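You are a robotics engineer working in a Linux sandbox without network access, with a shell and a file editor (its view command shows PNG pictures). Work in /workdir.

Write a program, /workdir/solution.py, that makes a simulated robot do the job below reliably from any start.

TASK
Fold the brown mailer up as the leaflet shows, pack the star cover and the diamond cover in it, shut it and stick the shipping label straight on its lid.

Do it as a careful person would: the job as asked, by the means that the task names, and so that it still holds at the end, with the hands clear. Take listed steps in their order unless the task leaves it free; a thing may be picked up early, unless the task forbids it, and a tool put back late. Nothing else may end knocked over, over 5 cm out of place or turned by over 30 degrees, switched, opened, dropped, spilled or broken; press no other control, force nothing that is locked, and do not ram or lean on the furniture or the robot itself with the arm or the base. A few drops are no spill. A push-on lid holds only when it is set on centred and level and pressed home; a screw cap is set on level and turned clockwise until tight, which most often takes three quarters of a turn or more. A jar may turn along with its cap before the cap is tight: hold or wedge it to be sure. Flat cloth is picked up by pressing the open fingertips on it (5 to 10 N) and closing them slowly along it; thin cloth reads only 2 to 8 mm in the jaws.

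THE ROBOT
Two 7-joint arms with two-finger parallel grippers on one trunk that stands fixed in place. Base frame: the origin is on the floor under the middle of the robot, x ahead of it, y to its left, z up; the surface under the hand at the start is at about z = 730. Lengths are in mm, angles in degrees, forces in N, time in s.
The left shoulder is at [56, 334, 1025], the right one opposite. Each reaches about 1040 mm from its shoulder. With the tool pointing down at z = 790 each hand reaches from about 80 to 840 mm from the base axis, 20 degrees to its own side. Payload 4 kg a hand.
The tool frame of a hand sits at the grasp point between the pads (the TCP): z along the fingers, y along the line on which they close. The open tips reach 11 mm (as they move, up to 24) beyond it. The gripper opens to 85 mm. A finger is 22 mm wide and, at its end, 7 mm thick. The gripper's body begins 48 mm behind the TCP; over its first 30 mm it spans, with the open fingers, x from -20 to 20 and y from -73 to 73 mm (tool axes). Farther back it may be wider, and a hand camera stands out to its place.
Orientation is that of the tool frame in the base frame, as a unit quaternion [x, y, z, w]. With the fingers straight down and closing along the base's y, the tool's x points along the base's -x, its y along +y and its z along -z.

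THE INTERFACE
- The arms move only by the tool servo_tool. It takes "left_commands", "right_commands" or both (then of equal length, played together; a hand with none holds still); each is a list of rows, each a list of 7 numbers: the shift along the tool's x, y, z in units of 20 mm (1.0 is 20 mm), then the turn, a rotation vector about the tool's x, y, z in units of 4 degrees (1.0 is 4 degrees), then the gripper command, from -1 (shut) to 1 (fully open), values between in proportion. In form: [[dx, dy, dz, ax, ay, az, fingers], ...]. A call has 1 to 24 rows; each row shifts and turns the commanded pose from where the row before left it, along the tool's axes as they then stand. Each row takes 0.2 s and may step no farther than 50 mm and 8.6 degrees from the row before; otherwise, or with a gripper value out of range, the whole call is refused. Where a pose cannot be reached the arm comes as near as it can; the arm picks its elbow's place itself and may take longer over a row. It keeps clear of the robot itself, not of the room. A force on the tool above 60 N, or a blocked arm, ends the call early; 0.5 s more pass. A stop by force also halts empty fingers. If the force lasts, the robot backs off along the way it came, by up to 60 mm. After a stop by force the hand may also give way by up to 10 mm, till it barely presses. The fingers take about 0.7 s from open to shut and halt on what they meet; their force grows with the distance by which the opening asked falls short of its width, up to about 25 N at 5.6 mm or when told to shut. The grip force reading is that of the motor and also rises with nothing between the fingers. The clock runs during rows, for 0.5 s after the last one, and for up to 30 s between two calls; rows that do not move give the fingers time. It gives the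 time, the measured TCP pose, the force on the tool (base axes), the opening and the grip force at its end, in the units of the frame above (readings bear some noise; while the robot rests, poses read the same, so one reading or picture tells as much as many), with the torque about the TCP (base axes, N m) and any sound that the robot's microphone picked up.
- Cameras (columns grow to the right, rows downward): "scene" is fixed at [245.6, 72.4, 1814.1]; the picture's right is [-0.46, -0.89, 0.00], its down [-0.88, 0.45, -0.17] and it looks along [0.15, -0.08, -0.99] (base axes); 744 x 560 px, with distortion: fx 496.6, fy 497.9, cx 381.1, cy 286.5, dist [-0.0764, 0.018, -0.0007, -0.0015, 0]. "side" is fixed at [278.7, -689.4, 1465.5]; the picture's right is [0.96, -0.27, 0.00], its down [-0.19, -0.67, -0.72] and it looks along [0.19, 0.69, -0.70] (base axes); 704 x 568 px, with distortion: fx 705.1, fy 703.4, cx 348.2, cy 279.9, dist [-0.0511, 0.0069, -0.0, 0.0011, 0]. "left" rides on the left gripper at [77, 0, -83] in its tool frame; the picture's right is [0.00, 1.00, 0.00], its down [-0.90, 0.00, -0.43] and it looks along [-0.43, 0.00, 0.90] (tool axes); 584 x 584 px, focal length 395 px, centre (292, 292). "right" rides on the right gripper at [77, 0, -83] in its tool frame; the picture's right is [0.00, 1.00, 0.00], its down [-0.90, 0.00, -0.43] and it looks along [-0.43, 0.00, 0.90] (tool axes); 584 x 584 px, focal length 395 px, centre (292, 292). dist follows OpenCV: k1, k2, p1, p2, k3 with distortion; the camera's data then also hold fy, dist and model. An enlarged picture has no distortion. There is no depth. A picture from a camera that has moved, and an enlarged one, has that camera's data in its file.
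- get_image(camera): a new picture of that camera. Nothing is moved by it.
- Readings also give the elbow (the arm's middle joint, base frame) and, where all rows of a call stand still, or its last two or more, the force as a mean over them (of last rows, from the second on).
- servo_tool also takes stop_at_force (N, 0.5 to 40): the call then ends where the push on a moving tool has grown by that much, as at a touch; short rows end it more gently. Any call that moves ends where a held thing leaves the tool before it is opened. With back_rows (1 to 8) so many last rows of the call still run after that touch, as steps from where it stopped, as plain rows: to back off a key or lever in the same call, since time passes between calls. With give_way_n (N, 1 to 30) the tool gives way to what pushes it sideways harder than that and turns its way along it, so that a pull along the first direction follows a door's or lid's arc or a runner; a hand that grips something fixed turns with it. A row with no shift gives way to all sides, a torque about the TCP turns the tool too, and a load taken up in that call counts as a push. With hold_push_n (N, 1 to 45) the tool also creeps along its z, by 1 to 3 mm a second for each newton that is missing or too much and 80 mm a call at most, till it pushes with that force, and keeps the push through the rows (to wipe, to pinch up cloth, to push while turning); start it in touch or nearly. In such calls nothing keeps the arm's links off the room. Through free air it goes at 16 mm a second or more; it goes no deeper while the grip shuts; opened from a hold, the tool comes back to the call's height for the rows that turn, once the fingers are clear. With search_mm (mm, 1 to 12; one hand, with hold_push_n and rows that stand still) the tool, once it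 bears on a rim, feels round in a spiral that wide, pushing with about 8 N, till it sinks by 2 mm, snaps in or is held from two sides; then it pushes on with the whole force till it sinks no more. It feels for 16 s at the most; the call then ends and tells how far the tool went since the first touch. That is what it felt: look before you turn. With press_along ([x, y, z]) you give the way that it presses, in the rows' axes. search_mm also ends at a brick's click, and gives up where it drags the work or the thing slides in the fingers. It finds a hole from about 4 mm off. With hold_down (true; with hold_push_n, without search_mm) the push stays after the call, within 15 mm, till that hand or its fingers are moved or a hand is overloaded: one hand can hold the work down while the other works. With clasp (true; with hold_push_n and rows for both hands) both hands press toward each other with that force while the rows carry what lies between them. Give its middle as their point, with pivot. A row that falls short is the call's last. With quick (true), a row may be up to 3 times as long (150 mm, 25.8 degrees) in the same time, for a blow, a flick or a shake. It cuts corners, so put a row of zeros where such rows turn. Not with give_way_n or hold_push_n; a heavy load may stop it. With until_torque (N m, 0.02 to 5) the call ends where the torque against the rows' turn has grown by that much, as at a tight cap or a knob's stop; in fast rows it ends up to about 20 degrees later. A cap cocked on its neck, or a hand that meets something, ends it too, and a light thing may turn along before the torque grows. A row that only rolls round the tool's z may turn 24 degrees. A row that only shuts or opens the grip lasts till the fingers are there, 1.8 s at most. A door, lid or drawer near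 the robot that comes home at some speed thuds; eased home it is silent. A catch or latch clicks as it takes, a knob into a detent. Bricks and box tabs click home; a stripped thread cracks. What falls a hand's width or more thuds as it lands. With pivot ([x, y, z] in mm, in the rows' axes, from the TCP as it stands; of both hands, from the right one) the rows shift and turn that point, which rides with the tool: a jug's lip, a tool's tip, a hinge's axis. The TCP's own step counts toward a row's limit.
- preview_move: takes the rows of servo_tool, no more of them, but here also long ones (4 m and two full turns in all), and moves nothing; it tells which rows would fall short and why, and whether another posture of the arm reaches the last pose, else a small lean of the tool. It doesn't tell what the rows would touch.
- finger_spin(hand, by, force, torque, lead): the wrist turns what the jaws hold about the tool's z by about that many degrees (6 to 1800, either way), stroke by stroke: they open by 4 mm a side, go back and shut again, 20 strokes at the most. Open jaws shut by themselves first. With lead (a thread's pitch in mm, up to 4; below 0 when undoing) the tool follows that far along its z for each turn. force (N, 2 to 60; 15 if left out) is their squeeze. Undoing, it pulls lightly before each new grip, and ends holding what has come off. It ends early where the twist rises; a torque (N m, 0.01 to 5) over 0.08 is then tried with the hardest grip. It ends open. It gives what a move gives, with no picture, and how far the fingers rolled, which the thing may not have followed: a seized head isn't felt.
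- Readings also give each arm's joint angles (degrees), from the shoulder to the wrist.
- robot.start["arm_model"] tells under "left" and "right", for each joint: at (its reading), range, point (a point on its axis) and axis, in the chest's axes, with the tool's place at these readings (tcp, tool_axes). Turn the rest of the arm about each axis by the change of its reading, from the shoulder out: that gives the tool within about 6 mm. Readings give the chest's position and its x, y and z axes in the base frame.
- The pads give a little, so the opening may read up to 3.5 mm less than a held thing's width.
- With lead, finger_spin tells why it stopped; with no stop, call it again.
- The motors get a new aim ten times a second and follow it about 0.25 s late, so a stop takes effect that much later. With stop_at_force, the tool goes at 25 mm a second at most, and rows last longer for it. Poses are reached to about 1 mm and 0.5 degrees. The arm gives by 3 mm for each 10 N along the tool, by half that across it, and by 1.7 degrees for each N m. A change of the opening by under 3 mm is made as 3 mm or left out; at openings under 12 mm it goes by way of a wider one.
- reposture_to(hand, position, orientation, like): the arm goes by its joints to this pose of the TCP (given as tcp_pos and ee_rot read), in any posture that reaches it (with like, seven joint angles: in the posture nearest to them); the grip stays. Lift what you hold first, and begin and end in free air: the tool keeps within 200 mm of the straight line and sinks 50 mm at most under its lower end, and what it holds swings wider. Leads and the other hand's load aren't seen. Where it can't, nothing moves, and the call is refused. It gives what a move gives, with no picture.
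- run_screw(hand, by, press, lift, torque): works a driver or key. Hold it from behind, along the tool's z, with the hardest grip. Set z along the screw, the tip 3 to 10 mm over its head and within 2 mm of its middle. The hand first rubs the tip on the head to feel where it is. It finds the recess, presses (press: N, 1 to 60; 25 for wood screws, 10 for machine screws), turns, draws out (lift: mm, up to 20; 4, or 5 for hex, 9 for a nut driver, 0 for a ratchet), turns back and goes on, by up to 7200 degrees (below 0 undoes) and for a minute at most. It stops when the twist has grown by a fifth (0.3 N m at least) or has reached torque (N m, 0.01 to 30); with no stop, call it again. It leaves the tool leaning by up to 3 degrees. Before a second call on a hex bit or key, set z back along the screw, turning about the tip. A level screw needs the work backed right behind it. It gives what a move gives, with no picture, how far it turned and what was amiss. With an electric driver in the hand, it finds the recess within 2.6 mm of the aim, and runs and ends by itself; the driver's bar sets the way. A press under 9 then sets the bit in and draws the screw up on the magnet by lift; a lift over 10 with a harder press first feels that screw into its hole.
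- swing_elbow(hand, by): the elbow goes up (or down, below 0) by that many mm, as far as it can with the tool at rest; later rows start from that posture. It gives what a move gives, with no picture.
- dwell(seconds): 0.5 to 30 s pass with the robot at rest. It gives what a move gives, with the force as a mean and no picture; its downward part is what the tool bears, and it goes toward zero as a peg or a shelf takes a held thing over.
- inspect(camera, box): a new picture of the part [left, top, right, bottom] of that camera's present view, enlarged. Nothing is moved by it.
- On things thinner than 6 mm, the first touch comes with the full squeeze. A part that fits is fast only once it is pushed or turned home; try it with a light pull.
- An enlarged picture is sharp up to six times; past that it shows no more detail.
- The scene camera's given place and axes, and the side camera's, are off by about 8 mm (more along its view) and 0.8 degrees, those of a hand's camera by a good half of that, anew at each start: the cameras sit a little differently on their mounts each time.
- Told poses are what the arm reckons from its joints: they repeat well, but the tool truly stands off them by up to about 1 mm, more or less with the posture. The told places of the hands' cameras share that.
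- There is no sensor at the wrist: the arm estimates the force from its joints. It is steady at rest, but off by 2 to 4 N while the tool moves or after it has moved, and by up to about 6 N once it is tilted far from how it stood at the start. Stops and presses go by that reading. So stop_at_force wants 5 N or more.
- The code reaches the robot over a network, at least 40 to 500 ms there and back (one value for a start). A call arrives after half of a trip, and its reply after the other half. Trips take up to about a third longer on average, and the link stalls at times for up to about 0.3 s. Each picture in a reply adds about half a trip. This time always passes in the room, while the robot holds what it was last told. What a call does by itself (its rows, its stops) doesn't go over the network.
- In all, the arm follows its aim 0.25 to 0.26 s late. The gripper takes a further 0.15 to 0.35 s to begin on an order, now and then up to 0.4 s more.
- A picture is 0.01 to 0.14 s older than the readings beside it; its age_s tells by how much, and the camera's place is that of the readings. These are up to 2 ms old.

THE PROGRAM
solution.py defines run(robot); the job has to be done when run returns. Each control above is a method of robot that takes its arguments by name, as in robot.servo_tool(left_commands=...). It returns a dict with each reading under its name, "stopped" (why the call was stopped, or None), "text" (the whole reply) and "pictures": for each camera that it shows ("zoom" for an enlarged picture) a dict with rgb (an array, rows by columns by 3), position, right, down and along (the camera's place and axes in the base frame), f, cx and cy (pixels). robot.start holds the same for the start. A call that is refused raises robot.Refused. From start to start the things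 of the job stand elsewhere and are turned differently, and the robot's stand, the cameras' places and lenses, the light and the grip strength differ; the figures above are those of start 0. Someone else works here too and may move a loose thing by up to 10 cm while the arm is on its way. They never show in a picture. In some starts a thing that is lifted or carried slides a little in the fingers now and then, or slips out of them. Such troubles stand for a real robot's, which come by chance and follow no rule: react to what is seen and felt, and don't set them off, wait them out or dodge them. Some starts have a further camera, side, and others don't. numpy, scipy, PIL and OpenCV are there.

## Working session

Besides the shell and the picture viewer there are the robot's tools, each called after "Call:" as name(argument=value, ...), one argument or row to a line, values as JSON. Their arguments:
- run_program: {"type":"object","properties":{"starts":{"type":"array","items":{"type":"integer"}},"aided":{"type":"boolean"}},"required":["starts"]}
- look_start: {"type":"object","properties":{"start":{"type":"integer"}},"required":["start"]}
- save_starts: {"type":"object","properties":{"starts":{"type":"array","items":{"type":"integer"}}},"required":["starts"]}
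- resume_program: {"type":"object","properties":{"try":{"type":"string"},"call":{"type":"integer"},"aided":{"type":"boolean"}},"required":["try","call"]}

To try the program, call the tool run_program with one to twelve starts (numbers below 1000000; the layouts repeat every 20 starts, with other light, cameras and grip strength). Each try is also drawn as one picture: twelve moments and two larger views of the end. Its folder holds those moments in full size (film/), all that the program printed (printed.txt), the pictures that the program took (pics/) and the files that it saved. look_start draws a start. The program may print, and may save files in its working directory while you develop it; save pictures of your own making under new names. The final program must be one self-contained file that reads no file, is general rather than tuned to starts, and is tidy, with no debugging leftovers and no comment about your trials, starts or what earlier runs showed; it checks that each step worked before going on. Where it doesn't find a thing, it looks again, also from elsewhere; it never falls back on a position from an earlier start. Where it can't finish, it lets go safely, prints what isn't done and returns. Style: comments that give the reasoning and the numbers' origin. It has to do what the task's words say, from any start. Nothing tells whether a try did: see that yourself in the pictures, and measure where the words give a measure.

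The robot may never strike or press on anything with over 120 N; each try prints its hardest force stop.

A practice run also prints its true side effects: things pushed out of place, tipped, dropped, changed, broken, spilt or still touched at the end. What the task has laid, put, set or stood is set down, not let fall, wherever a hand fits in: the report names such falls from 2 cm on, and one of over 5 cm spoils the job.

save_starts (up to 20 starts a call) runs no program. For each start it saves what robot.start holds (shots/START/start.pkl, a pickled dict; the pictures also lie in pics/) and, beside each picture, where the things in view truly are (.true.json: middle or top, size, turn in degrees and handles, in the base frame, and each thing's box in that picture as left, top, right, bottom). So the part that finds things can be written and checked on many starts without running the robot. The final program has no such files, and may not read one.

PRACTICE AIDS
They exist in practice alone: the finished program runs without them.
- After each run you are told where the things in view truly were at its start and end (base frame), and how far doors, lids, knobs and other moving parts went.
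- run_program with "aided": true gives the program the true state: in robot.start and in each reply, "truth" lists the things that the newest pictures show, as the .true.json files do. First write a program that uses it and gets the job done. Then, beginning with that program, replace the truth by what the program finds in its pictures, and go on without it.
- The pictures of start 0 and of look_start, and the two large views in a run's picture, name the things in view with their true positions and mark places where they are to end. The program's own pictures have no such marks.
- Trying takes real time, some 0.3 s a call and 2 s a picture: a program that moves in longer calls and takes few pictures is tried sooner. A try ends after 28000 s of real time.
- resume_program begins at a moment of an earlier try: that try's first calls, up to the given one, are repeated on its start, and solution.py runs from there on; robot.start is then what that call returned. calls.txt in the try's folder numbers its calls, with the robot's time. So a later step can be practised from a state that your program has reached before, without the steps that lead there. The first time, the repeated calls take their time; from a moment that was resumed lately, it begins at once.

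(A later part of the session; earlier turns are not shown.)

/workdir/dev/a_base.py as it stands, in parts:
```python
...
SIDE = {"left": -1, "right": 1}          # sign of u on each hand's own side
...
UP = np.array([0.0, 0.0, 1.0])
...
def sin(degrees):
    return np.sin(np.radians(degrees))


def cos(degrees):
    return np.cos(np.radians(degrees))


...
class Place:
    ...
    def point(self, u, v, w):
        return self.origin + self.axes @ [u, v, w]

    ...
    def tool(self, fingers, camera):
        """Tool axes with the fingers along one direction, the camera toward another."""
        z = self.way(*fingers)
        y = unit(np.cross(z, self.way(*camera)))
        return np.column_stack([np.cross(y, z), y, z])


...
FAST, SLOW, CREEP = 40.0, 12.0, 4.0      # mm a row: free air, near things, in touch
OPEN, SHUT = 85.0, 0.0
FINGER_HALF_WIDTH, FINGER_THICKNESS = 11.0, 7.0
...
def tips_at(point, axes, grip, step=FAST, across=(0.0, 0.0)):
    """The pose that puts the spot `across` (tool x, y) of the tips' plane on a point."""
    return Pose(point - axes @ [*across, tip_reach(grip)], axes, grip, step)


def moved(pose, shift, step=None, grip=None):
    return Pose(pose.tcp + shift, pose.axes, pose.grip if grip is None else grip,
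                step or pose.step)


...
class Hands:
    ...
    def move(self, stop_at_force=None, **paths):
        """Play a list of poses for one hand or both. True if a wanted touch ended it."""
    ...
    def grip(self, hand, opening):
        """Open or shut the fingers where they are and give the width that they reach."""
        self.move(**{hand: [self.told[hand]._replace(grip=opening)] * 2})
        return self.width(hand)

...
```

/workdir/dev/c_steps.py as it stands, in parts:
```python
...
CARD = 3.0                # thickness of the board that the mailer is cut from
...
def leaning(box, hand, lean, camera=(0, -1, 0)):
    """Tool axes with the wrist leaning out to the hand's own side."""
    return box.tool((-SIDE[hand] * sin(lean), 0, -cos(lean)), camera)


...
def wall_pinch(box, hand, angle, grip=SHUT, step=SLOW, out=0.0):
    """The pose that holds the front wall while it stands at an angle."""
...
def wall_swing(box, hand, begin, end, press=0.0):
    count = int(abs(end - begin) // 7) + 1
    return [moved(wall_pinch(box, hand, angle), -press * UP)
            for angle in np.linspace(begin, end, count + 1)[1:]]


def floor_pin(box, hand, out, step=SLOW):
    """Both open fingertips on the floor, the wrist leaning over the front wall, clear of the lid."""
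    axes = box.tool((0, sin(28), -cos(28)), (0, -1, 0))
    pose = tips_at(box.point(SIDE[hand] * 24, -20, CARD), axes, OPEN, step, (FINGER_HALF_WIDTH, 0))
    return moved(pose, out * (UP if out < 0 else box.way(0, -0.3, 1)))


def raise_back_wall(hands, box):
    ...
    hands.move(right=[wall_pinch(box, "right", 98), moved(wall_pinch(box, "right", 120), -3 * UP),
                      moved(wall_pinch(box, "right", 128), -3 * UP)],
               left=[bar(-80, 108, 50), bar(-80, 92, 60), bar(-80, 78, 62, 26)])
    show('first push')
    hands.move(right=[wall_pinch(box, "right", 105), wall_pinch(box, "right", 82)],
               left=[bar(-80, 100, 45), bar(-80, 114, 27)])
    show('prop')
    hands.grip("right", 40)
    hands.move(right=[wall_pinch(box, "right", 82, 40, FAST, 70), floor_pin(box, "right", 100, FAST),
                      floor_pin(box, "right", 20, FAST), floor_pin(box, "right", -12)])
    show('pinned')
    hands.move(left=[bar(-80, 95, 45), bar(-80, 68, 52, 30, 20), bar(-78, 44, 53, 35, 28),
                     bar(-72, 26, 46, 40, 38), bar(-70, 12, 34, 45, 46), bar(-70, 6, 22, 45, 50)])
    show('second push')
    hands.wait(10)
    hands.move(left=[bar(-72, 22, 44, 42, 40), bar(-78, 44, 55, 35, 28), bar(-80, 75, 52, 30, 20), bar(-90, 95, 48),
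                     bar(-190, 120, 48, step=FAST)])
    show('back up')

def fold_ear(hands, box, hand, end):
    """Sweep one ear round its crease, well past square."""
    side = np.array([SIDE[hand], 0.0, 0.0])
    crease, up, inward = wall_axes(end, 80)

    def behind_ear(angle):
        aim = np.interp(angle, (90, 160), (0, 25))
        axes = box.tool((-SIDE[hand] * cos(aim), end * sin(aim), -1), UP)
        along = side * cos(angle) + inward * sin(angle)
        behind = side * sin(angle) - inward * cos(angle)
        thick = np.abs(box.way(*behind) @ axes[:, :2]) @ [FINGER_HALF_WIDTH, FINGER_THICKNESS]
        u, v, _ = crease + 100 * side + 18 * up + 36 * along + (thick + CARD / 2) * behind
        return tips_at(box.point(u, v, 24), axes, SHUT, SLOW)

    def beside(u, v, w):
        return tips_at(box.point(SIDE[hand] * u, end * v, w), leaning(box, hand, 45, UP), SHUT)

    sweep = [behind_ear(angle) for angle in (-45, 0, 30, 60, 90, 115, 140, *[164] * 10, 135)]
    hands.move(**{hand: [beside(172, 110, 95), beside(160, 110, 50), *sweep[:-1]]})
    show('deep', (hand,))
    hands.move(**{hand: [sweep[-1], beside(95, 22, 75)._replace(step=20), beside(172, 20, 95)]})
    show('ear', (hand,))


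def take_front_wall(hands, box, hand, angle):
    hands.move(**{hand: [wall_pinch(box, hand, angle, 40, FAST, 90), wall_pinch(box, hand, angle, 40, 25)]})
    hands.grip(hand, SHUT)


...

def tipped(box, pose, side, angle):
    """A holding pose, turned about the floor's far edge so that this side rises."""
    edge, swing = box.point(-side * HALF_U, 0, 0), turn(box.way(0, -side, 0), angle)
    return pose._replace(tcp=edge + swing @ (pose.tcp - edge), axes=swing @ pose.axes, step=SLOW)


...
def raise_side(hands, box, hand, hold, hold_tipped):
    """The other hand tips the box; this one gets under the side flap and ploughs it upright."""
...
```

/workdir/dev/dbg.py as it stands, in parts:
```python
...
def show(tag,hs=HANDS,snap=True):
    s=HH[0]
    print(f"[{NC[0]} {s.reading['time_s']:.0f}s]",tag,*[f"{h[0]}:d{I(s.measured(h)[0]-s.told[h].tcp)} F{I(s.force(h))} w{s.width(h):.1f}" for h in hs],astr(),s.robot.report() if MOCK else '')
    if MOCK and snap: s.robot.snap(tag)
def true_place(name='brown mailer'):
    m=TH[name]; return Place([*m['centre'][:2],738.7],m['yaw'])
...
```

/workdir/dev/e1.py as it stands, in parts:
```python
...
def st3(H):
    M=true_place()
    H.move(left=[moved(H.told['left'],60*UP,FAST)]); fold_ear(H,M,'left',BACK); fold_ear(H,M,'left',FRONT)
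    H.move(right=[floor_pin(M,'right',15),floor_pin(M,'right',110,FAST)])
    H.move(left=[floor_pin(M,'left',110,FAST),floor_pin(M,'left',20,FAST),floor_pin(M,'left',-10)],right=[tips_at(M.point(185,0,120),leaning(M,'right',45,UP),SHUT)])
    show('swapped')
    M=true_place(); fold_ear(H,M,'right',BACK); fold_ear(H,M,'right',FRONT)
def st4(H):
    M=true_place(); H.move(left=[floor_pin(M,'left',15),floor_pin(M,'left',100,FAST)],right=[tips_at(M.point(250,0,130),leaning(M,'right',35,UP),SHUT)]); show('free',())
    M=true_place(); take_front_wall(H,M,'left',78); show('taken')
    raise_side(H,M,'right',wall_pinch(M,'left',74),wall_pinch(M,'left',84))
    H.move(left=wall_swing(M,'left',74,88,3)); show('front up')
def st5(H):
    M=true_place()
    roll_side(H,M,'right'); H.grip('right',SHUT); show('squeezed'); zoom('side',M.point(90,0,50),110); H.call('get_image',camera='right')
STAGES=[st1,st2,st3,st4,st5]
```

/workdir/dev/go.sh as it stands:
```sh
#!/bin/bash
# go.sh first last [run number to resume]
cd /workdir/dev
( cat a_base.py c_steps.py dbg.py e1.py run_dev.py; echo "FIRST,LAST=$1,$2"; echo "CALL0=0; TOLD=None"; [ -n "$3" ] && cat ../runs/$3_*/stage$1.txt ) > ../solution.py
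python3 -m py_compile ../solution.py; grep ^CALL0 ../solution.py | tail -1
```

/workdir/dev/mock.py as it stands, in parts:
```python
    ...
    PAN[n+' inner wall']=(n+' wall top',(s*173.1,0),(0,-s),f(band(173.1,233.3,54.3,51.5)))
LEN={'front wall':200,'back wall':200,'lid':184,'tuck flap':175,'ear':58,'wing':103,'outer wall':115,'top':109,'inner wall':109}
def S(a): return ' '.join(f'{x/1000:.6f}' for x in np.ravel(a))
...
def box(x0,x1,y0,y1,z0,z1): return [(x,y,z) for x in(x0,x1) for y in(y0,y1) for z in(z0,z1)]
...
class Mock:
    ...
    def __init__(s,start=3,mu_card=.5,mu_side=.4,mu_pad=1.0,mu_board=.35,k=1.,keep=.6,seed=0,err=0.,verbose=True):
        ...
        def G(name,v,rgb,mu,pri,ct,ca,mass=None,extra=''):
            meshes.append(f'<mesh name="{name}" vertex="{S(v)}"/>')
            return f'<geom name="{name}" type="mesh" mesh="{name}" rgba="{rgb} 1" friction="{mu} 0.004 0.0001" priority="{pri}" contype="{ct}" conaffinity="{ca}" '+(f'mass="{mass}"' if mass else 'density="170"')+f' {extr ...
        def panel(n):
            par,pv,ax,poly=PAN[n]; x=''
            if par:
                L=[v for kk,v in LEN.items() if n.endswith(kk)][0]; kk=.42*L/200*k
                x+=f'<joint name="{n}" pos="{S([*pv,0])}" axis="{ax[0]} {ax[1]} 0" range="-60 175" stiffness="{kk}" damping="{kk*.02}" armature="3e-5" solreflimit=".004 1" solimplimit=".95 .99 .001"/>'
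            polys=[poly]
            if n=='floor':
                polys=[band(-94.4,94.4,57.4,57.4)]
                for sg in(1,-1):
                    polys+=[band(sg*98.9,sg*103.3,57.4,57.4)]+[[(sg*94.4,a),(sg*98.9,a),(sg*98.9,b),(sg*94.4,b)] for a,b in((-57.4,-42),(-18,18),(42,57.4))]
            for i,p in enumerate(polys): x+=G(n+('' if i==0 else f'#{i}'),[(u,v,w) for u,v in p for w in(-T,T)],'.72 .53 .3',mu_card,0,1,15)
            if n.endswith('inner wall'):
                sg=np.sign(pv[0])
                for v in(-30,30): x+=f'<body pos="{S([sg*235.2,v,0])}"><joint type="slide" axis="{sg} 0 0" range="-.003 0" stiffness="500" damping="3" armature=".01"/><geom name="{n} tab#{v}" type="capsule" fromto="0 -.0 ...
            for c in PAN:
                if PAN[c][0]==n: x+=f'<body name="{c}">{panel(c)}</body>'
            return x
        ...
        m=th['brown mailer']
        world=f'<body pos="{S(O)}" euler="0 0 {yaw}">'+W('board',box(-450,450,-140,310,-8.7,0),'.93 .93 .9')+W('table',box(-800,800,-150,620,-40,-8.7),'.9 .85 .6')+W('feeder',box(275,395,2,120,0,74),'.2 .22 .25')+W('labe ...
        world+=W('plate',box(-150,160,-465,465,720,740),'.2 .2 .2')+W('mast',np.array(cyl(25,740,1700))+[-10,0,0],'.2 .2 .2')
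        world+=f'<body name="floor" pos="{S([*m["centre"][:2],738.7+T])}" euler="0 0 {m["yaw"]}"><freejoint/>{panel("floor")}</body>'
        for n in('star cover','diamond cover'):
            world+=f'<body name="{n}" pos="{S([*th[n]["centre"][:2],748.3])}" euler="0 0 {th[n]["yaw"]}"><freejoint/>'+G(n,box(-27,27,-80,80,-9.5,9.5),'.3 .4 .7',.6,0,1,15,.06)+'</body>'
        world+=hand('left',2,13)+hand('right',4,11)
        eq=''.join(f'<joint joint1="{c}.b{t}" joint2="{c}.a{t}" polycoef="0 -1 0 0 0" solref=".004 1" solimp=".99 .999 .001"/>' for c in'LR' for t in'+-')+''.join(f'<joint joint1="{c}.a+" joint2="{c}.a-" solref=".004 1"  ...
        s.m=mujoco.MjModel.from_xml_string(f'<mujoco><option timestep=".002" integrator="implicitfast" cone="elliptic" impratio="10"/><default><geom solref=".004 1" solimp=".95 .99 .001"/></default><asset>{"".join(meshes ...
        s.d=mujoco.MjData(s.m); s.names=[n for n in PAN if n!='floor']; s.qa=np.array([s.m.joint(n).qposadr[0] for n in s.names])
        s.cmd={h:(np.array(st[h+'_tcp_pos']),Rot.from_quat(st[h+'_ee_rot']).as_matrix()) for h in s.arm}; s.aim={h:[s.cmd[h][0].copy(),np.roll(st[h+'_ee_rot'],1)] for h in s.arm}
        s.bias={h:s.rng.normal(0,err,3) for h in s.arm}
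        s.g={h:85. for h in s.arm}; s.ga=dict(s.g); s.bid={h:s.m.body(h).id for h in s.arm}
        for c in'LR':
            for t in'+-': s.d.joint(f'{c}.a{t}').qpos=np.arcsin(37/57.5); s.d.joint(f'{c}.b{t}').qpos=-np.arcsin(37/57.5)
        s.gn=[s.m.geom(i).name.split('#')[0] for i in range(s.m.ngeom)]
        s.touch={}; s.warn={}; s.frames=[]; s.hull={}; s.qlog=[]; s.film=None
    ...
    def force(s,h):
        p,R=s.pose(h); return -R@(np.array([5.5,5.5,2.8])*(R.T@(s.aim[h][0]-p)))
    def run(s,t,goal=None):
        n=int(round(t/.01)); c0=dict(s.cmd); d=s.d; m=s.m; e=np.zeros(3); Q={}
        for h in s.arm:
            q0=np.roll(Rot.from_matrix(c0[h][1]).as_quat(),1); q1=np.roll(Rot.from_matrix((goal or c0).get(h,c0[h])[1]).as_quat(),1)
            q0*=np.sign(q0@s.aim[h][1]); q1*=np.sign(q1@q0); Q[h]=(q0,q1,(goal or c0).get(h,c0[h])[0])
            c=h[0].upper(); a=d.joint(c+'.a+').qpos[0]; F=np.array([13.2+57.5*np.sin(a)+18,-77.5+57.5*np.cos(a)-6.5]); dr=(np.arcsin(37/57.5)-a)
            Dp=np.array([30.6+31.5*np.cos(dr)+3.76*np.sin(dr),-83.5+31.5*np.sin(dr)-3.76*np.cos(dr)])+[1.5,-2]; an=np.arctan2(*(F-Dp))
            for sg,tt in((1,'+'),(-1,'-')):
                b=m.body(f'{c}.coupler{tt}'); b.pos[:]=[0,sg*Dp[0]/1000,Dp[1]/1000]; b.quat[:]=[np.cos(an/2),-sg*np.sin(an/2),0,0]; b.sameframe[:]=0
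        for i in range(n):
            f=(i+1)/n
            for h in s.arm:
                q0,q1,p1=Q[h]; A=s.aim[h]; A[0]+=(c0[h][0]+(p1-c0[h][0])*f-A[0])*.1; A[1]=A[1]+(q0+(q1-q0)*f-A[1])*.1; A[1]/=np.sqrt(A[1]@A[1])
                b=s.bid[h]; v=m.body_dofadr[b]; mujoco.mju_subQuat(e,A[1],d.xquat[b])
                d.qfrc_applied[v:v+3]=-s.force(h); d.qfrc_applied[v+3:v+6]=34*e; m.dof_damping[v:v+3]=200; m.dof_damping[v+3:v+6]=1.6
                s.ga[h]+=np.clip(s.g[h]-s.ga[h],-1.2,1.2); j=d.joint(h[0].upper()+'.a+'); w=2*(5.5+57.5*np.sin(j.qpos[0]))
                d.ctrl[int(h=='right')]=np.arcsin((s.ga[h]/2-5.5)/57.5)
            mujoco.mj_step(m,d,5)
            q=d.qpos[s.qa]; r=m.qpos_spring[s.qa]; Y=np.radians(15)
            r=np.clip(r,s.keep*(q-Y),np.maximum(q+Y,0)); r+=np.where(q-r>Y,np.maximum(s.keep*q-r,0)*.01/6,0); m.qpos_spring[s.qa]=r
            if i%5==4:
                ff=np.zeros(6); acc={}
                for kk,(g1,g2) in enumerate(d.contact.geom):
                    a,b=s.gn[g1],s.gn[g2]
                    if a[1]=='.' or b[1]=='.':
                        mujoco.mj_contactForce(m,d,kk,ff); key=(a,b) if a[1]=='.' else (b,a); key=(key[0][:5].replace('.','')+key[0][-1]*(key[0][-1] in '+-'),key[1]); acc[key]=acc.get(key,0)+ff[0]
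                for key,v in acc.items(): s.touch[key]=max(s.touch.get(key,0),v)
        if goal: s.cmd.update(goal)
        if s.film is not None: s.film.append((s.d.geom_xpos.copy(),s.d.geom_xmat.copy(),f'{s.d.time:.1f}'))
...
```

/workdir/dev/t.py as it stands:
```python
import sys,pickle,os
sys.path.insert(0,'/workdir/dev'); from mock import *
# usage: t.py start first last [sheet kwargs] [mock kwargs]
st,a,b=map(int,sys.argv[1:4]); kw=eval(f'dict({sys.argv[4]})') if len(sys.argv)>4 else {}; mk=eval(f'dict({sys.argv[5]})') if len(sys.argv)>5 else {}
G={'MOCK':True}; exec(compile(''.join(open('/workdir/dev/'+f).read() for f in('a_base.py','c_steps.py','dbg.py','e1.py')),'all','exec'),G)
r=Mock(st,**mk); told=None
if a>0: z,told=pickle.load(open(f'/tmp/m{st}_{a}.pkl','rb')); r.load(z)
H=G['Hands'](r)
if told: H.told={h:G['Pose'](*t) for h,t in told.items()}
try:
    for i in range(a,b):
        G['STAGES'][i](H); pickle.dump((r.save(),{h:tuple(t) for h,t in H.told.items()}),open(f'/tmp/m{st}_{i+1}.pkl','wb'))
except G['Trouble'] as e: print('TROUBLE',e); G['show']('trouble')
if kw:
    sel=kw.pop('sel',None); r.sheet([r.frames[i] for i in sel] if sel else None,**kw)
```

```bash
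cd /workdir/dev; python3 - <<'E'
s=open('mock.py').read()
s=s.replace("r=np.clip(r,s.keep*(q-Y),np.maximum(q+Y,0)); r+=np.where(q-r>Y,np.maximum(s.keep*q-r,0)*.01/6,0); m.qpos_spring[s.qa]=r",
"sg=np.sign(q); q=q*sg; r=np.clip(r*sg,np.maximum(s.keep*(q-Y),0),q); r+=np.where(q-r>Y,np.maximum(s.keep*q-r,0)*.01/6,0); m.qpos_spring[s.qa]=r*sg")
s=s.replace('damping="{kk*.02}"','damping="{kk*.05}" frictionloss="{kk*.055}" solreffriction=".004 1" solimpfriction=".995 .999 .001"').replace("'top':109,'inner wall':109","'top':185,'inner wall':185")
s=s.replace("np.array([5.5,5.5,2.8])","np.array([2.2,2.2,2.3])").replace("m.dof_damping[v:v+3]=200","m.dof_damping[v:v+3]=130")
open('mock.py','w').write(s)
s=open('c_steps.py').read()
a=s.index('def fold_ear'); b=s.index('def take_front_wall')
s=s[:a]+'''def fold_ear(hands, box, hand, end):
    """Sweep one ear round its crease, then pinch it nearly flat against its wall."""

    def at(u, v, w, grip=SHUT, step=SLOW, lean=45):
        return tips_at(box.point(SIDE[hand] * u, end * v, w), leaning(box, hand, lean, UP), grip, step)

    pinched = at(72, 53, 20, 16, lean=53)
    hands.move(**{hand: [at(172, 105, 95, step=FAST), at(155, 105, 40, step=FAST), at(142, 95, 24),
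                         at(140, 62, 24), at(132, 42, 24), at(122, 34, 22), at(122, 42, 22, 46, CREEP),
                         at(118, 52, 22, 46, CREEP), at(72, 53, 20, 46, lean=53)]})
    show('astride', (hand,))
    hands.move(**{hand: [*[pinched] * 10]})
    show('deep', (hand,))
    hands.move(**{hand: [at(95, 51, 38, 16, lean=53), at(125, 50, 45, 16, lean=53),
                         at(175, 45, 90, 16, FAST)]})
    show('ear', (hand,))


'''+s[b:]
open('c_steps.py','w').write(s)
s=open('e1.py').read()
s=s.replace("take_front_wall(H,M,'left',78)","take_front_wall(H,M,'left',84)").replace("wall_pinch(M,'left',74),wall_pinch(M,'left',84))","wall_pinch(M,'left',88),wall_pinch(M,'left',88))").replace("    H.move(left=wall_swing(M,'left',74,88,3)); show('front up')\n","")
open('e1.py','w').write(s)
E
python3 t.py 3 0 2 2>&1 | grep -v touch | tail -7 | cut -c1-200;python3 t.py 3 2 5 "az=-70,el=50,half=130,at=(-80,0,50),size=400,sel=[0,1,4]" 2>&1 | cut -c1-220; ./go.sh 2 5 021
```

```text
[9 31s] lifted l:d0,0,0 F0,0,0 w0.0 r:d0,0,0 F0,0,0 w2.5 fw=56 M=[478,-7,807]-90t16 
[10 32s] under l:d0,0,0 F0,0,0 w0.0 r:d0,0,0 F0,0,0 w2.5 bw=3 fw=59 llw=4 l=2 M=[478,-8,810]-90t14 
[11 36s] first push l:d3,0,-2 F8,1,-5 w0.0 r:d-4,0,3 F-8,-1,6 w2.2 bw=53 fw=141 lbe=11 lfe=-7 llw=2 low=-2 l=-8 rfe=-7 M=[478,-18,756]-90t14 
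[12 38s] prop l:d0,0,0 F0,0,0 w0.0 r:d0,0,0 F0,0,0 w2.5 bw=29 fw=85 lbe=19 lfe=-3 l=-1 rfe=-3 row=2 M=[479,-17,747]-90t3 
[14 43s] pinned l:d0,0,-1 F0,1,-2 w0.0 r:d-2,0,12 F-4,-1,26 w85.4 bw=38 fw=78 lbe=11 llw=8 low=0 M=[477,-20,740]-90t0 
[15 47s] second push l:d8,2,12 F18,4,27 w0.0 r:d-3,-1,12 F-6,-2,27 w85.4 bw=144 lbe=-12 llw=2 lwt=2 l=-49 rbe=-12 row=0 M=[474,-20,740]-88t0 
[17 60s] back up l:d0,0,0 F0,0,0 w0.0 r:d-1,0,12 F-3,0,26 w85.4 bw=87 lbe=-3 lfe=-1 lwt=0 l=-28 rbe=-3 rfe=-1 M=[473,-20,740]-88t0 
[3 68s] astride l:d-1,2,0 F-1,4,0 w46.2 bw=82 fw=77 lbe=136 llw=2 l=-28 rbe=-2 M=[473,-20,740]-88t0 
      touch Lfin+/lbe:4 Lfol+/lbe:1 Llin-/llw:2
[4 70s] deep l:d0,0,0 F0,0,0 w16.8 bw=87 lbe=158 
      touch Lfin+/lbe:3 Llin-/bw:4 Lpad+/lbe:5 Lpad-/bw:6
[5 72s] ear l:d0,0,0 F0,0,0 w16.0 bw=82 lbe=92 M=[472,-19,740]-87t0 
      touch Lfin+/lbe:6 Lpad+/lbe:6 Lpad-/bw:9 Lpad-/lbe:0
[7 78s] astride l:d0,1,0 F1,3,0 w46.2 lfe=135 
      touch Lfin-/lfe:3 Lfol-/lfe:1 Lpad-/lfe:1
[8 81s] deep l:d1,1,0 F3,2,-1 w17.8 fw=89 lfe=155 
      touch Lfin-/lfe:4 Llin+/fw:5 Lpad+/fw:20 Lpad+/lfe:1 Lpad-/lfe:19 Rcou+/lfe:18
[9 83s] ear l:d0,0,0 F0,0,0 w16.0 bw=80 fw=79 lfe=90 M=[473,-16,740]-88t0 
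      touch Lfin-/lfe:7 Lpad+/fw:10 Lpad+/lfe:1 Lpad-/lfe:10 Rcou+/lfe:8
[11 89s] swapped l:d-2,0,10 F-4,0,22 w85.4 r:d0,0,0 F0,0,0 w0.0 lbe=90 M=[472,-17,740]-88t0 
[12 94s] astride r:d0,-2,0 F-1,-5,0 w46.2 bw=78 fw=77 lfe=88 llw=0 l=-26 rbe=134 
      touch Rfin-/rbe:4 Rfol-/rbe:1 Rlin+/rlw:2 Rpad-/rbe:0
[13 97s] deep r:d0,0,0 F0,-1,0 w16.8 bw=88 rbe=157 rlw=-3 
      touch Rfin-/rbe:1 Rlin+/bw:4 Rlin+/rlw:14 Rpad+/bw:15 Rpad-/rbe:4
[14 99s] ear r:d0,0,0 F0,0,0 w16.0 bw=79 l=-22 rbe=92 rlw=0 M=[471,-19,740]-90t0 
      touch Rfin-/rbe:5 Rlin+/rlw:5 Rpad+/bw:9 Rpad+/rbe:1 Rpad-/rbe:6
[16 105s] astride r:d1,-2,2 F2,-4,4 w46.1 rfe=43 
      touch Rfin+/rfe:2 Rfol+/rfe:1 Rlin+/rfe:2 Rpal/rfe:4
[17 107s] deep r:d-2,0,0 F-4,0,0 w16.4 bw=77 fw=88 rfe=20 M=[471,-19,740]-89t0 
      touch Llin+/fw:3 Rlin+/rfe:3 Rlin-/rfe:4 Rpad-/fw:7 Rpal/rfe:3
[18 110s] ear r:d0,0,0 F0,0,0 w16.0 fw=79 rfe=22 M=[473,-19,740]-88t0 
      touch Llin+/fw:5 Rpad-/fw:7 Rpad-/rfe:2
[19 111s] free M=[472,-19,740]-88t0 
[21 116s] taken l:d0,0,0 F0,0,1 w2.4 r:d0,0,0 F0,0,0 w0.0 bw=73 fw=84 rbe=90 
[23 119s] under l:d0,0,0 F0,0,1 w2.4 r:d0,0,0 F0,0,0 w0.0 bw=41 low=13 row=2 M=[472,-10,767]-88t14 
      touch Rfol+/right inner wall tab:1
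[24 120s] ramp l:d0,2,1 F0,4,3 w2.3 r:d0,-2,0 F0,-4,-1 w0.0 bw=16 fw=88 low=3 riw=38 row=4 rwt=48 M=[473,-18,746]-88t3 
      touch Rfin+/riw:3 Rfin-/riw:3 Rfol+/riw:2 Rfol+/right inner wall tab:1
[25 124s] turned l:d0,0,0 F0,0,0 w2.5 r:d0,0,0 F0,0,0 w38.0 l=-20 riw=22 row=2 rwt=27 M=[472,-18,742]-88t1 
      touch Rfin+/riw:4 Rfin-/riw:2 Rpad+/riw:2 Rpad-/riw:2
[26 125s] roll 105 95 l:d0,0,0 F0,0,0 w2.5 r:d0,0,0 F0,0,0 w38.0 low=1 
[27 126s] roll 84 90 l:d0,0,0 F0,0,0 w2.5 r:d0,0,0 F0,0,0 w38.0 M=[472,-18,741]-88t1 
[28 127s] roll 70 76 r:d0,0,0 F0,0,0 w42.0 bw=14 l=-18 
[29 128s] roll 64 60 r:d0,0,0 F0,0,0 w42.0  
[30 129s] g42 w50 r:d0,0,0 F0,0,0 w42.0  
[31 130s] g32 w44 r:d0,0,0 F0,0,0 w32.0 row=0 
[32 131s] g22 w38 r:d0,0,0 F0,0,0 w22.0 fw=86 rwt=25 M=[472,-18,742]-88t1 
[33 132s] g22 w18 r:d0,0,0 F0,0,0 w22.0 l=-16 
[34 133s] g0.0 w18 r:d0,0,0 F0,0,0 w0.0 riw=20 M=[472,-18,742]-88t2 
[35 134s] squeezed l:d0,0,0 F0,0,0 w2.4 r:d0,0,0 F0,0,0 w0.0  
CALL0=19
```

View /tmp/a.png

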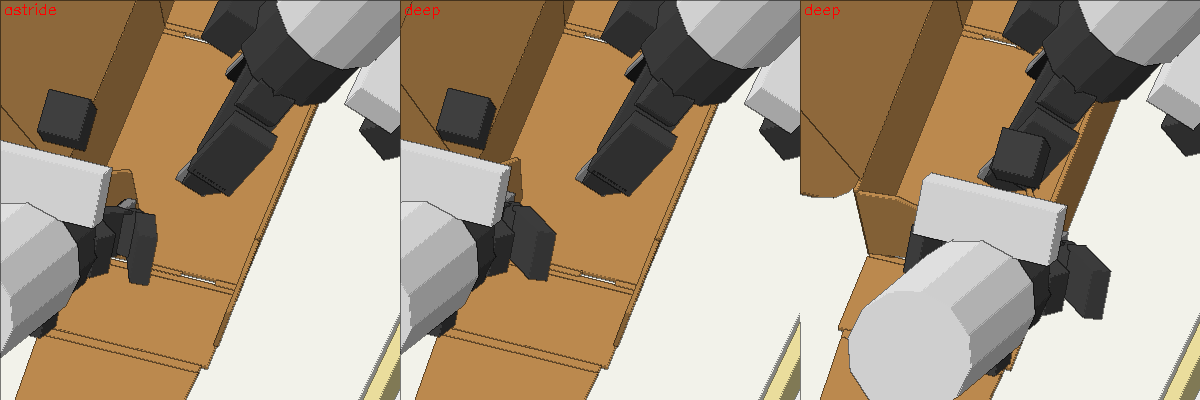

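```bash
cd /workdir/dev; python3 - <<'E'
s=open('mock.py').read()
s=s.replace('impratio="10"','impratio="10" noslip_iterations="3"').replace('density="170"','density="140"')
open('mock.py','w').write(s)
s=open('c_steps.py').read()
a=s.index('    pinched = at(72'); b=s.index("    show('ear'")
s=s[:a]+'''    hands.move(**{hand: [at(172, 105, 95, step=FAST), at(155, 105, 40, step=FAST), at(142, 95, 24),
                         at(140, 62, 24), at(132, 42, 24),
                         *[at(120, 33 + grip / 2, 22, grip) for grip in (0, 14, 24, 34, 44, 44)],
                         at(72, 53, 20, 44, lean=55)]})
    show('astride', (hand,))
    hands.move(**{hand: [at(72, 53, 20, 16, lean=55)] * 10})
    show('deep', (hand,))
    hands.move(**{hand: [*[at(72, 60.5 - grip / 2, 20, grip, lean=55) for grip in (20, 25, 30, 35, 40)],
                         at(112, 40, 44, 40, lean=55), at(175, 40, 90, 40, FAST)]})
'''+s[b:]
s=s.replace('''    pose = tips_at(box.point(SIDE[hand] * 24, -20, CARD), axes, OPEN, step, (FINGER_HALF_WIDTH, 0))''','''    u, grip = (36, OPEN) if hand == "right" else (-28, 54)
    pose = tips_at(box.point(u, -16, CARD), axes, grip, step, (FINGER_HALF_WIDTH, 0))''')
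open('c_steps.py','w').write(s)
E
python3 t.py 3 0 2 2>&1 | grep -v touch | tail -3 | cut -c1-200;python3 t.py 3 2 5 2>&1 | cut -c1-180; ./go.sh 1 5 019
```

```text
[14 43s] pinned l:d0,1,-1 F1,1,-2 w0.0 r:d-2,0,12 F-4,-1,26 w85.4 bw=41 fw=82 lbe=20 llw=3 M=[479,-17,740]-90t0 
[15 47s] second push l:d5,1,12 F11,2,27 w0.0 r:d-3,-1,12 F-7,-1,26 w85.4 bw=141 lbe=-5 lwt=2 l=-47 rbe=-5 row=0 tf=1 M=[470,-17,740]-85t0 
[17 60s] back up l:d0,0,0 F0,0,0 w0.0 r:d-1,0,12 F-2,0,26 w85.4 bw=85 fw=80 lbe=-3 l=-27 rbe=-3 M=[470,-16,740]-84t0 
[3 67s] astride l:d-1,2,0 F-1,3,0 w44.2 bw=81 fw=80 lbe=136 lfe=-2 llw=3 lwt=3 l=-27 rbe=-3 rfe=-2 M=[471,-16,740]-84t0 
      touch Lfin+/lbe:4 Lfol+/lbe:1 Lpad+/lbe:1
[4 70s] deep l:d0,-1,1 F0,-2,2 w17.0 bw=87 lbe=158 
      touch Lfin+/lbe:1 Lpad+/lbe:5 Lpad-/bw:6
[5 73s] ear l:d0,0,0 F0,0,0 w40.0 bw=81 lbe=92 l=-29 M=[470,-16,740]-84t0 
      touch Lfin+/lbe:2 Lpad+/lbe:4 Lpad-/bw:5
[6 78s] astride l:d0,2,0 F0,4,0 w44.2 lfe=136 
      touch Lfin-/lfe:4 Lfol-/lfe:1 Lpad-/lfe:2
[7 80s] deep l:d0,0,1 F0,0,1 w17.0 fw=86 lfe=158 M=[471,-16,740]-84t0 
      touch Lfin-/lfe:1 Llin+/fw:0 Lpad+/fw:6 Lpad-/lfe:5
[8 83s] ear l:d0,0,0 F0,0,0 w40.0 fw=81 lfe=92 
      touch Lfin-/lfe:2 Lpad+/fw:4 Lpad-/lfe:4
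[10 89s] swapped l:d-2,0,10 F-4,0,22 w54.3 r:d0,0,0 F0,0,0 w0.0  
[11 94s] astride r:d0,-2,0 F0,-4,0 w44.2 bw=78 rbe=135 M=[472,-16,740]-84t0 
      touch Rfin-/rbe:4 Rfol-/rbe:1 Rpad-/rbe:2
[12 97s] deep r:d0,0,1 F0,1,1 w17.0 bw=87 rbe=157 
      touch Rfin-/rbe:1 Rlin+/bw:4 Rpad+/bw:7 Rpad-/rbe:7
[13 100s] ear r:d0,0,0 F0,0,0 w40.0 bw=78 rbe=92 M=[471,-17,740]-84t0 
      touch Rfin-/rbe:2 Rpad+/bw:5 Rpad-/rbe:4
[14 105s] astride r:d0,-2,0 F1,-4,0 w44.2 fw=78 rfe=136 M=[472,-17,740]-84t0 
      touch Rfin+/rfe:4 Rfol+/rfe:1 Rpad+/rfe:1
[15 107s] deep r:d0,0,1 F0,0,1 w17.0 fw=87 rfe=158 
      touch Rfin+/rfe:1 Rpad+/rfe:6 Rpad-/fw:7
[16 110s] ear r:d0,0,0 F0,0,0 w40.0 fw=80 rfe=92 M=[472,-16,740]-84t0 
      touch Rfin+/rfe:3 Rpad+/rfe:4 Rpad-/fw:4
[17 112s] free  
[19 117s] taken l:d0,0,0 F0,0,0 w2.4 r:d0,0,0 F0,0,0 w0.0 bw=74 fw=84 
[21 120s] under l:d0,0,0 F0,0,0 w2.5 r:d0,0,0 F0,0,0 w0.0 bw=56 fw=86 low=16 lwt=0 M=[471,-9,773]-84t17 
[22 121s] ramp l:d0,1,0 F0,1,1 w2.4 r:d0,-1,0 F0,-1,0 w0.0 bw=51 fw=88 low=3 riw=6 row=46 rwt=7 M=[472,-16,741]-84t0 
      touch Rcou+/riw:1 Rcou+/right inner wall tab:1 Rcou-/right inner wall tab:1 Rfin+/riw:1 Rfin-/riw:1 Rfol+/riw:1
[23 124s] turned l:d0,1,0 F0,2,0 w2.4 r:d0,-1,0 F0,-2,0 w37.9 bw=30 low=1 riw=8 row=68 rwt=9 M=[472,-17,743]-84t1 
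      touch Rfin+/riw:2 Rfin-/riw:0 Rfol+/riw:2
[24 125s] roll 105 95 l:d0,1,0 F-1,2,0 w2.1 r:d0,-1,0 F1,-2,0 w37.9 bw=26 row=86 M=[472,-16,743]-84t1 
      touch Rfin+/riw:3 Rfol+/riw:2
[25 126s] roll 84 90 l:d0,2,0 F-1,4,-1 w2.3 r:d0,-2,1 F1,-4,2 w37.9 bw=22 riw=14 row=91 rwt=24 M=[472,-15,742]-84t1 
      touch Rfin+/riw:5
[26 127s] roll 70 76 r:d0,-3,2 F0,-6,4 w41.8 bw=20 riw=26 rwt=46 M=[472,-13,741]-84t0 
      touch Rfin+/riw:5 Rpad+/riw:5
[27 128s] roll 64 60 r:d0,-2,3 F0,-4,7 w41.9 l=-27 riw=39 rwt=61 M=[472,-14,740]-84t0 
      touch Rfin+/riw:1 Rpad+/riw:7
[28 129s] g42 w50 r:d0,-1,3 F0,-2,7 w42.0 riw=47 rwt=68 
      touch Rpad+/riw:6
[29 130s] g32 w44 r:d0,1,3 F-1,1,8 w32.3 riw=57 rwt=72 M=[472,-15,740]-84t0 
      touch Rpad+/riw:9 Rpad-/row:18
[30 132s] g22 w38 r:d0,1,5 F0,1,11 w22.9 riw=70 rwt=78 M=[473,-15,740]-84t0 
      touch Rpad+/riw:12 Rpad-/row:20
[31 133s] g22 w18 r:d0,1,4 F0,1,9 w22.9 riw=73 rwt=89 M=[472,-15,740]-84t0 
      touch Rpad+/riw:8 Rpad-/row:6
[32 134s] g0.0 w18 r:d0,0,3 F0,0,7 w8.8 rbe=90 rfe=90 riw=86 rwt=94 M=[472,-14,740]-84t0 
[33 135s] squeezed l:d0,1,1 F0,2,2 w2.5 r:d0,0,3 F0,-1,7 w8.8 M=[473,-15,740]-84t0 
CALL0=8
```

```bash
cd /workdir/dev; python3 - <<'E'
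s=open('c_steps.py').read()
s=s.replace('''def floor_pin(box, hand, out, step=SLOW):''','''def floor_pin(box, hand, out, step=SLOW, wide=False):''')
s=s.replace('''(36, OPEN) if hand == "right" else (-28, 54)''','''(0, OPEN) if wide else (SIDE[hand] * 28, 54)''').replace("box.point(u, -16, CARD)","box.point(u, -20 if wide else -14, CARD)")
s=s.replace('''floor_pin(box, "right", 100, FAST),
                      floor_pin(box, "right", 20, FAST), floor_pin(box, "right", -12)])''','''floor_pin(box, "right", 100, FAST, True),
                      floor_pin(box, "right", 20, FAST, True), floor_pin(box, "right", -12, SLOW, True)])''')
s=s.replace('''def tipped(''','''def hold_ears(hands, box, hand):
    """Pinch the tips of both ears of one side and pull them down: that sets both walls upright."""
    axes = box.tool((0, sin(30), -cos(30)), (0, -1, 0))
    pose = tips_at(box.point(SIDE[hand] * 100, 7, 22), axes, SHUT, SLOW)
    hands.move(**{hand: [moved(pose, 90 * UP, FAST, 44), moved(pose, 0, 25, 44)]})
    hands.grip(hand, SHUT)
    show('ears pinched', (hand,))
    hands.move(**{hand: [moved(pose, -12 * UP, CREEP)]})
    show('ears down', (hand,))


def tipped(''')
open('c_steps.py','w').write(s)
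s=open('e1.py').read()
s=s.replace("H.move(left=[moved(H.told['left'],60*UP,FAST)]);","H.move(left=[moved(H.told['left'],60*UP,FAST)],right=[moved(H.told['right'],25*UP),floor_pin(M,'right',15),floor_pin(M,'right',15),floor_pin(M,'right',-10)]);")
a=s.index("take_front_wall(H"); b=s.index("def st5")
s=s[:a]+'''hold_ears(H,M,'left')
def st5(H):
    M=true_place(); hold=H.told['left']
    raise_side(H,M,'right',moved(hold,3*UP),hold)
'''+s[b:].replace('def st5','def st6').replace('st4,st5]','st4,st5,st6]')
open('e1.py','w').write(s)
E
python3 t.py 3 1 3 2>&1 | grep -v touch | tail -1 | cut -c1-200;python3 t.py 3 3 6 2>&1 | cut -c1-180; ./go.sh 1 6 019
```

```text
[27 112s] ear r:d0,0,0 F0,0,0 w40.0 fw=80 rfe=92 M=[479,-19,740]-87t0 
[1 114s] free bw=78 fw=80 lbe=91 lfe=92 liw=2 llw=3 lwt=2 l=-29 rbe=92 rfe=92 M=[479,-19,740]-87t0 
[3 116s] ears pinched l:d0,0,0 F0,0,0 w2.5 lfe=90 
      touch Lpad+/lbe:14 Lpad+/lfe:11 Lpad-/lbe:14 Lpad-/lfe:11
[4 117s] ears down l:d-3,0,11 F-6,-1,24 w2.4 l=-26 M=[477,-20,740]-87t0 
      touch Lpad+/lbe:19 Lpad+/lfe:14 Lpad-/lbe:18 Lpad-/lfe:14
[6 120s] under l:d0,2,9 F0,4,20 w2.3 r:d0,0,0 F0,0,0 w0.0 bw=80 fw=84 lbe=89 low=19 l=-18 tf=2 M=[478,-15,773]-88t19 
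      touch Lpad+/lbe:15 Lpad-/lbe:16
[7 122s] ramp l:d-1,-1,9 F-1,-1,20 w2.2 r:d0,-1,0 F0,-1,-1 w0.0 low=6 l=-16 riw=6 rlw=2 row=46 rwt=7 M=[478,-20,741]-87t1 
      touch Lpad+/lbe:18 Lpad+/lfe:16 Lpad-/lbe:19 Lpad-/lfe:17 Rcou+/riw:1 Rcou+/right inner wall tab:1 Rcou-/riw:0 Rcou-/right inner wall tab:0 Rfin+/riw:1 Rfin-/riw:1 Rlin+/riw:
[8 125s] turned l:d-2,0,7 F-4,0,16 w2.4 r:d0,-1,0 F0,-2,0 w37.9 bw=83 fw=89 l=0 row=70 rwt=9 M=[477,-20,741]-88t0 
      touch Lpad+/lbe:16 Lpad-/lbe:17 Rfin+/riw:2 Rfol+/riw:2
[9 126s] roll 105 95 l:d-1,0,7 F-4,0,15 w2.4 r:d0,-1,0 F0,-2,0 w37.9 l=3 row=87 M=[477,-20,740]-88t0 
      touch Lpad+/lbe:14 Lpad+/lfe:20 Lpad-/lbe:15 Lpad-/lfe:19 Rfin+/riw:2 Rfol+/riw:2
[10 127s] roll 84 90 l:d-2,0,7 F-4,0,16 w2.3 r:d0,-1,1 F0,-3,2 w38.0 riw=15 row=91 rwt=25 M=[477,-19,740]-88t0 
      touch Lpad+/lbe:13 Lpad+/lfe:20 Lpad-/lbe:14 Lpad-/lfe:19 Rfin+/riw:4
[11 128s] roll 70 76 r:d0,-2,2 F0,-4,4 w42.0 riw=29 rwt=44 
      touch Lpad+/lbe:12 Lpad-/lbe:14 Lpad-/lfe:20 Rfin+/riw:4 Rpad+/riw:6
[12 129s] roll 64 60 r:d0,-2,3 F0,-5,7 w41.9 riw=40 rwt=60 
      touch Lpad+/lbe:12 Lpad+/lfe:15 Lpad-/lbe:14 Lpad-/lfe:12 Rpad+/riw:6
[13 130s] g42 w50 r:d0,-1,3 F0,-3,8 w41.9 riw=47 rwt=68 
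      touch Lpad+/lbe:12 Lpad+/lfe:14 Lpad-/lbe:13 Lpad-/lfe:12 Rpad+/riw:6
[14 131s] g32 w44 r:d0,1,3 F0,2,8 w32.3 rfe=90 riw=57 rwt=72 
      touch Lpad+/lbe:12 Lpad+/lfe:20 Lpad-/lbe:13 Lpad-/lfe:19 Rpad+/riw:9 Rpad-/row:16
[15 132s] g22 w38 r:d0,1,5 F0,2,11 w22.7 riw=67 rwt=81 M=[478,-19,740]-88t0 
      touch Lpad+/lbe:12 Lpad+/lfe:14 Lpad-/lbe:13 Lpad-/lfe:12 Rpad+/riw:11
[16 134s] g22 w18 r:d0,1,4 F-1,2,9 w22.8 fw=91 riw=72 rwt=89 M=[476,-19,740]-88t0 
      touch Lpad+/lbe:12 Lpad+/lfe:13 Lpad-/lbe:13 Lpad-/lfe:11 Rpad+/riw:8 Rpad-/row:3
[17 135s] g0.0 w18 r:d0,1,3 F0,2,7 w8.6 rbe=90 riw=88 row=89 rwt=92 M=[477,-18,740]-88t0 
      touch Lpad+/lbe:15 Lpad+/lfe:18 Lpad-/lbe:15 Lpad-/lfe:12
[18 135s] squeezed l:d-2,1,6 F-4,2,14 w2.3 r:d0,1,3 F0,1,7 w8.7  
      touch Lpad+/lbe:16 Lpad+/lfe:18 Lpad-/lbe:17 Lpad-/lfe:14
CALL0=8
```

```bash
cd /workdir/dev; python3 - <<'E'
s=open('c_steps.py').read()
if 'for depth in' not in s:
  s=s.replace('''    hands.move(**{hand: [moved(pose, -12 * UP, CREEP)]})
    show('ears down', (hand,))
''','''    for depth in (12, 18, 24, 13):
        hands.move(**{hand: [moved(pose, -depth * UP, CREEP)]})
        show(f'ears down {depth}', (hand,))
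''')
open('c_steps.py','w').write(s)
E
./go.sh 1 6 019
```

```text
CALL0=8
```

Call:
resume_program(
  try="019_start3",
  call=8,
  aided=true,
)

```text
start 3: the program ran to its end; ended at 168 s after 55 calls; force stops 0; side effects: po box left front ear is still touched; po box left back ear is still touched; po box right side is still touched; po box right inner is still touched; picture: runs/022_start3/film.png
truly, at the start (base frame, mm): brown mailer middle [447.0, -30.0, 740.0], turned -90.0 degrees; star cover middle [477.0, 260.0, 748.0], turned -90.0 degrees; brown mailer inside top [451.0, -30.0, 742.0], turned -90.0 degrees; diamond cover middle [477.0, 350.0, 748.0], turned -90.0 degrees; shipping label middle [471.0, -365.0, 814.0], turned -90.0 degrees; brown mailer right back ear middle [535.0, -155.0, 740.0], turned to 0.0 degrees (shut 90.0, open 0.0); brown mailer left inner wall middle [447.0, 174.0, 740.0], turned to 0.0 degrees (shut 90.0, open 0.0); brown mailer left wall top middle [447.0, 140.0, 740.0], turned to 0.0 degrees (shut 90.0, open 0.0); brown mailer right outer wall middle [447.0, -165.0, 740.0], turned to -0.0 degrees (shut 90.0, open 0.0); brown mailer left back ear middle [535.0, 95.0, 740.0], turned to 0.0 degrees (shut 90.0, open 0.0); brown mailer right lid wing middle [624.0, -145.0, 740.0], turned to 0.0 degrees (shut 90.0, open 0.0); brown mailer left outer wall middle [447.0, 105.0, 740.0], turned to -0.0 degrees (shut 90.0, open 0.0); brown mailer right wall top middle [447.0, -200.0, 740.0], turned to 0.0 degrees (shut 90.0, open 0.0); brown mailer back wall middle [536.0, -30.0, 740.0], turned to -0.0 degrees (shut 90.0, open 0.0); white work board middle [532.0, -30.0, 734.0], turned -90.0 degrees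; brown mailer right inner wall middle [447.0, -234.0, 740.0], turned to 0.0 degrees (shut 90.0, open 0.0)
truly, at the end (base frame, mm): brown mailer middle [487.0, -17.0, 740.0], turned -91.0 degrees; star cover middle [477.0, 260.0, 748.0], turned -90.0 degrees; brown mailer inside top [491.0, -17.0, 742.0], turned -91.0 degrees; diamond cover middle [477.0, 350.0, 748.0], turned -90.0 degrees; shipping label middle [472.0, -365.0, 814.0], turned -90.0 degrees; brown mailer right inner wall middle [486.0, -114.0, 775.0], turned to 111.1 degrees (shut 90.0, open 0.0); brown mailer right outer wall middle [486.0, -120.0, 772.0], turned to 90.0 degrees (shut 90.0, open 0.0); brown mailer right wall top middle [486.0, -117.0, 805.0], turned to 69.0 degrees (shut 90.0, open 0.0); brown mailer left front ear middle [458.0, 83.0, 770.0], turned to 90.4 degrees (shut 90.0, open 0.0); brown mailer right front ear middle [455.0, -117.0, 770.0], turned to 89.6 degrees (shut 90.0, open 0.0); brown mailer left back ear middle [520.0, 82.0, 770.0], turned to 90.4 degrees (shut 90.0, open 0.0); brown mailer left outer wall middle [490.0, 118.0, 744.0], turned to 5.7 degrees (shut 90.0, open 0.0); brown mailer left wall top middle [490.0, 152.0, 747.0], turned to 1.1 degrees (shut 90.0, open 0.0); brown mailer left inner wall middle [491.0, 186.0, 751.0], turned to -0.0 degrees (shut 90.0, open 0.0); white work board middle [532.0, -30.0, 734.0], turned -90.0 degrees; brown mailer right lid wing middle [565.0, -134.0, 855.0], turned to 0.1 degrees (shut 90.0, open 0.0)
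truly, parts that move: brown mailer right back ear turns from 90 (shut) to 0 (open) degrees: 0 at the start, -28.1 to 158.7 on the way, 89.6 at the end; brown mailer left inner wall turns from 90 (shut) to 0 (open) degrees: 0 at the start, 0 to 0 on the way, -0 at the end; brown mailer left wall top turns from 90 (shut) to 0 (open) degrees: 0 at the start, 0 to 1.2 on the way, 1.1 at the end; brown mailer right outer wall turns from 90 (shut) to 0 (open) degrees: -0 at the start, -0 to 90.4 on the way, 90 at the end; brown mailer left back ear turns from 90 (shut) to 0 (open) degrees: 0 at the start, -28.1 to 158.6 on the way, 90.4 at the end; brown mailer right lid wing turns from 90 (shut) to 0 (open) degrees: 0 at the start, 0 to 0.1 on the way, 0.1 at the end; brown mailer left outer wall turns from 90 (shut) to 0 (open) degrees: -0 at the start, -0 to 18.5 on the way, 5.7 at the end; brown mailer right wall top turns from 90 (shut) to 0 (open) degrees: 0 at the start, 0 to 75.1 on the way, 69 at the end
```

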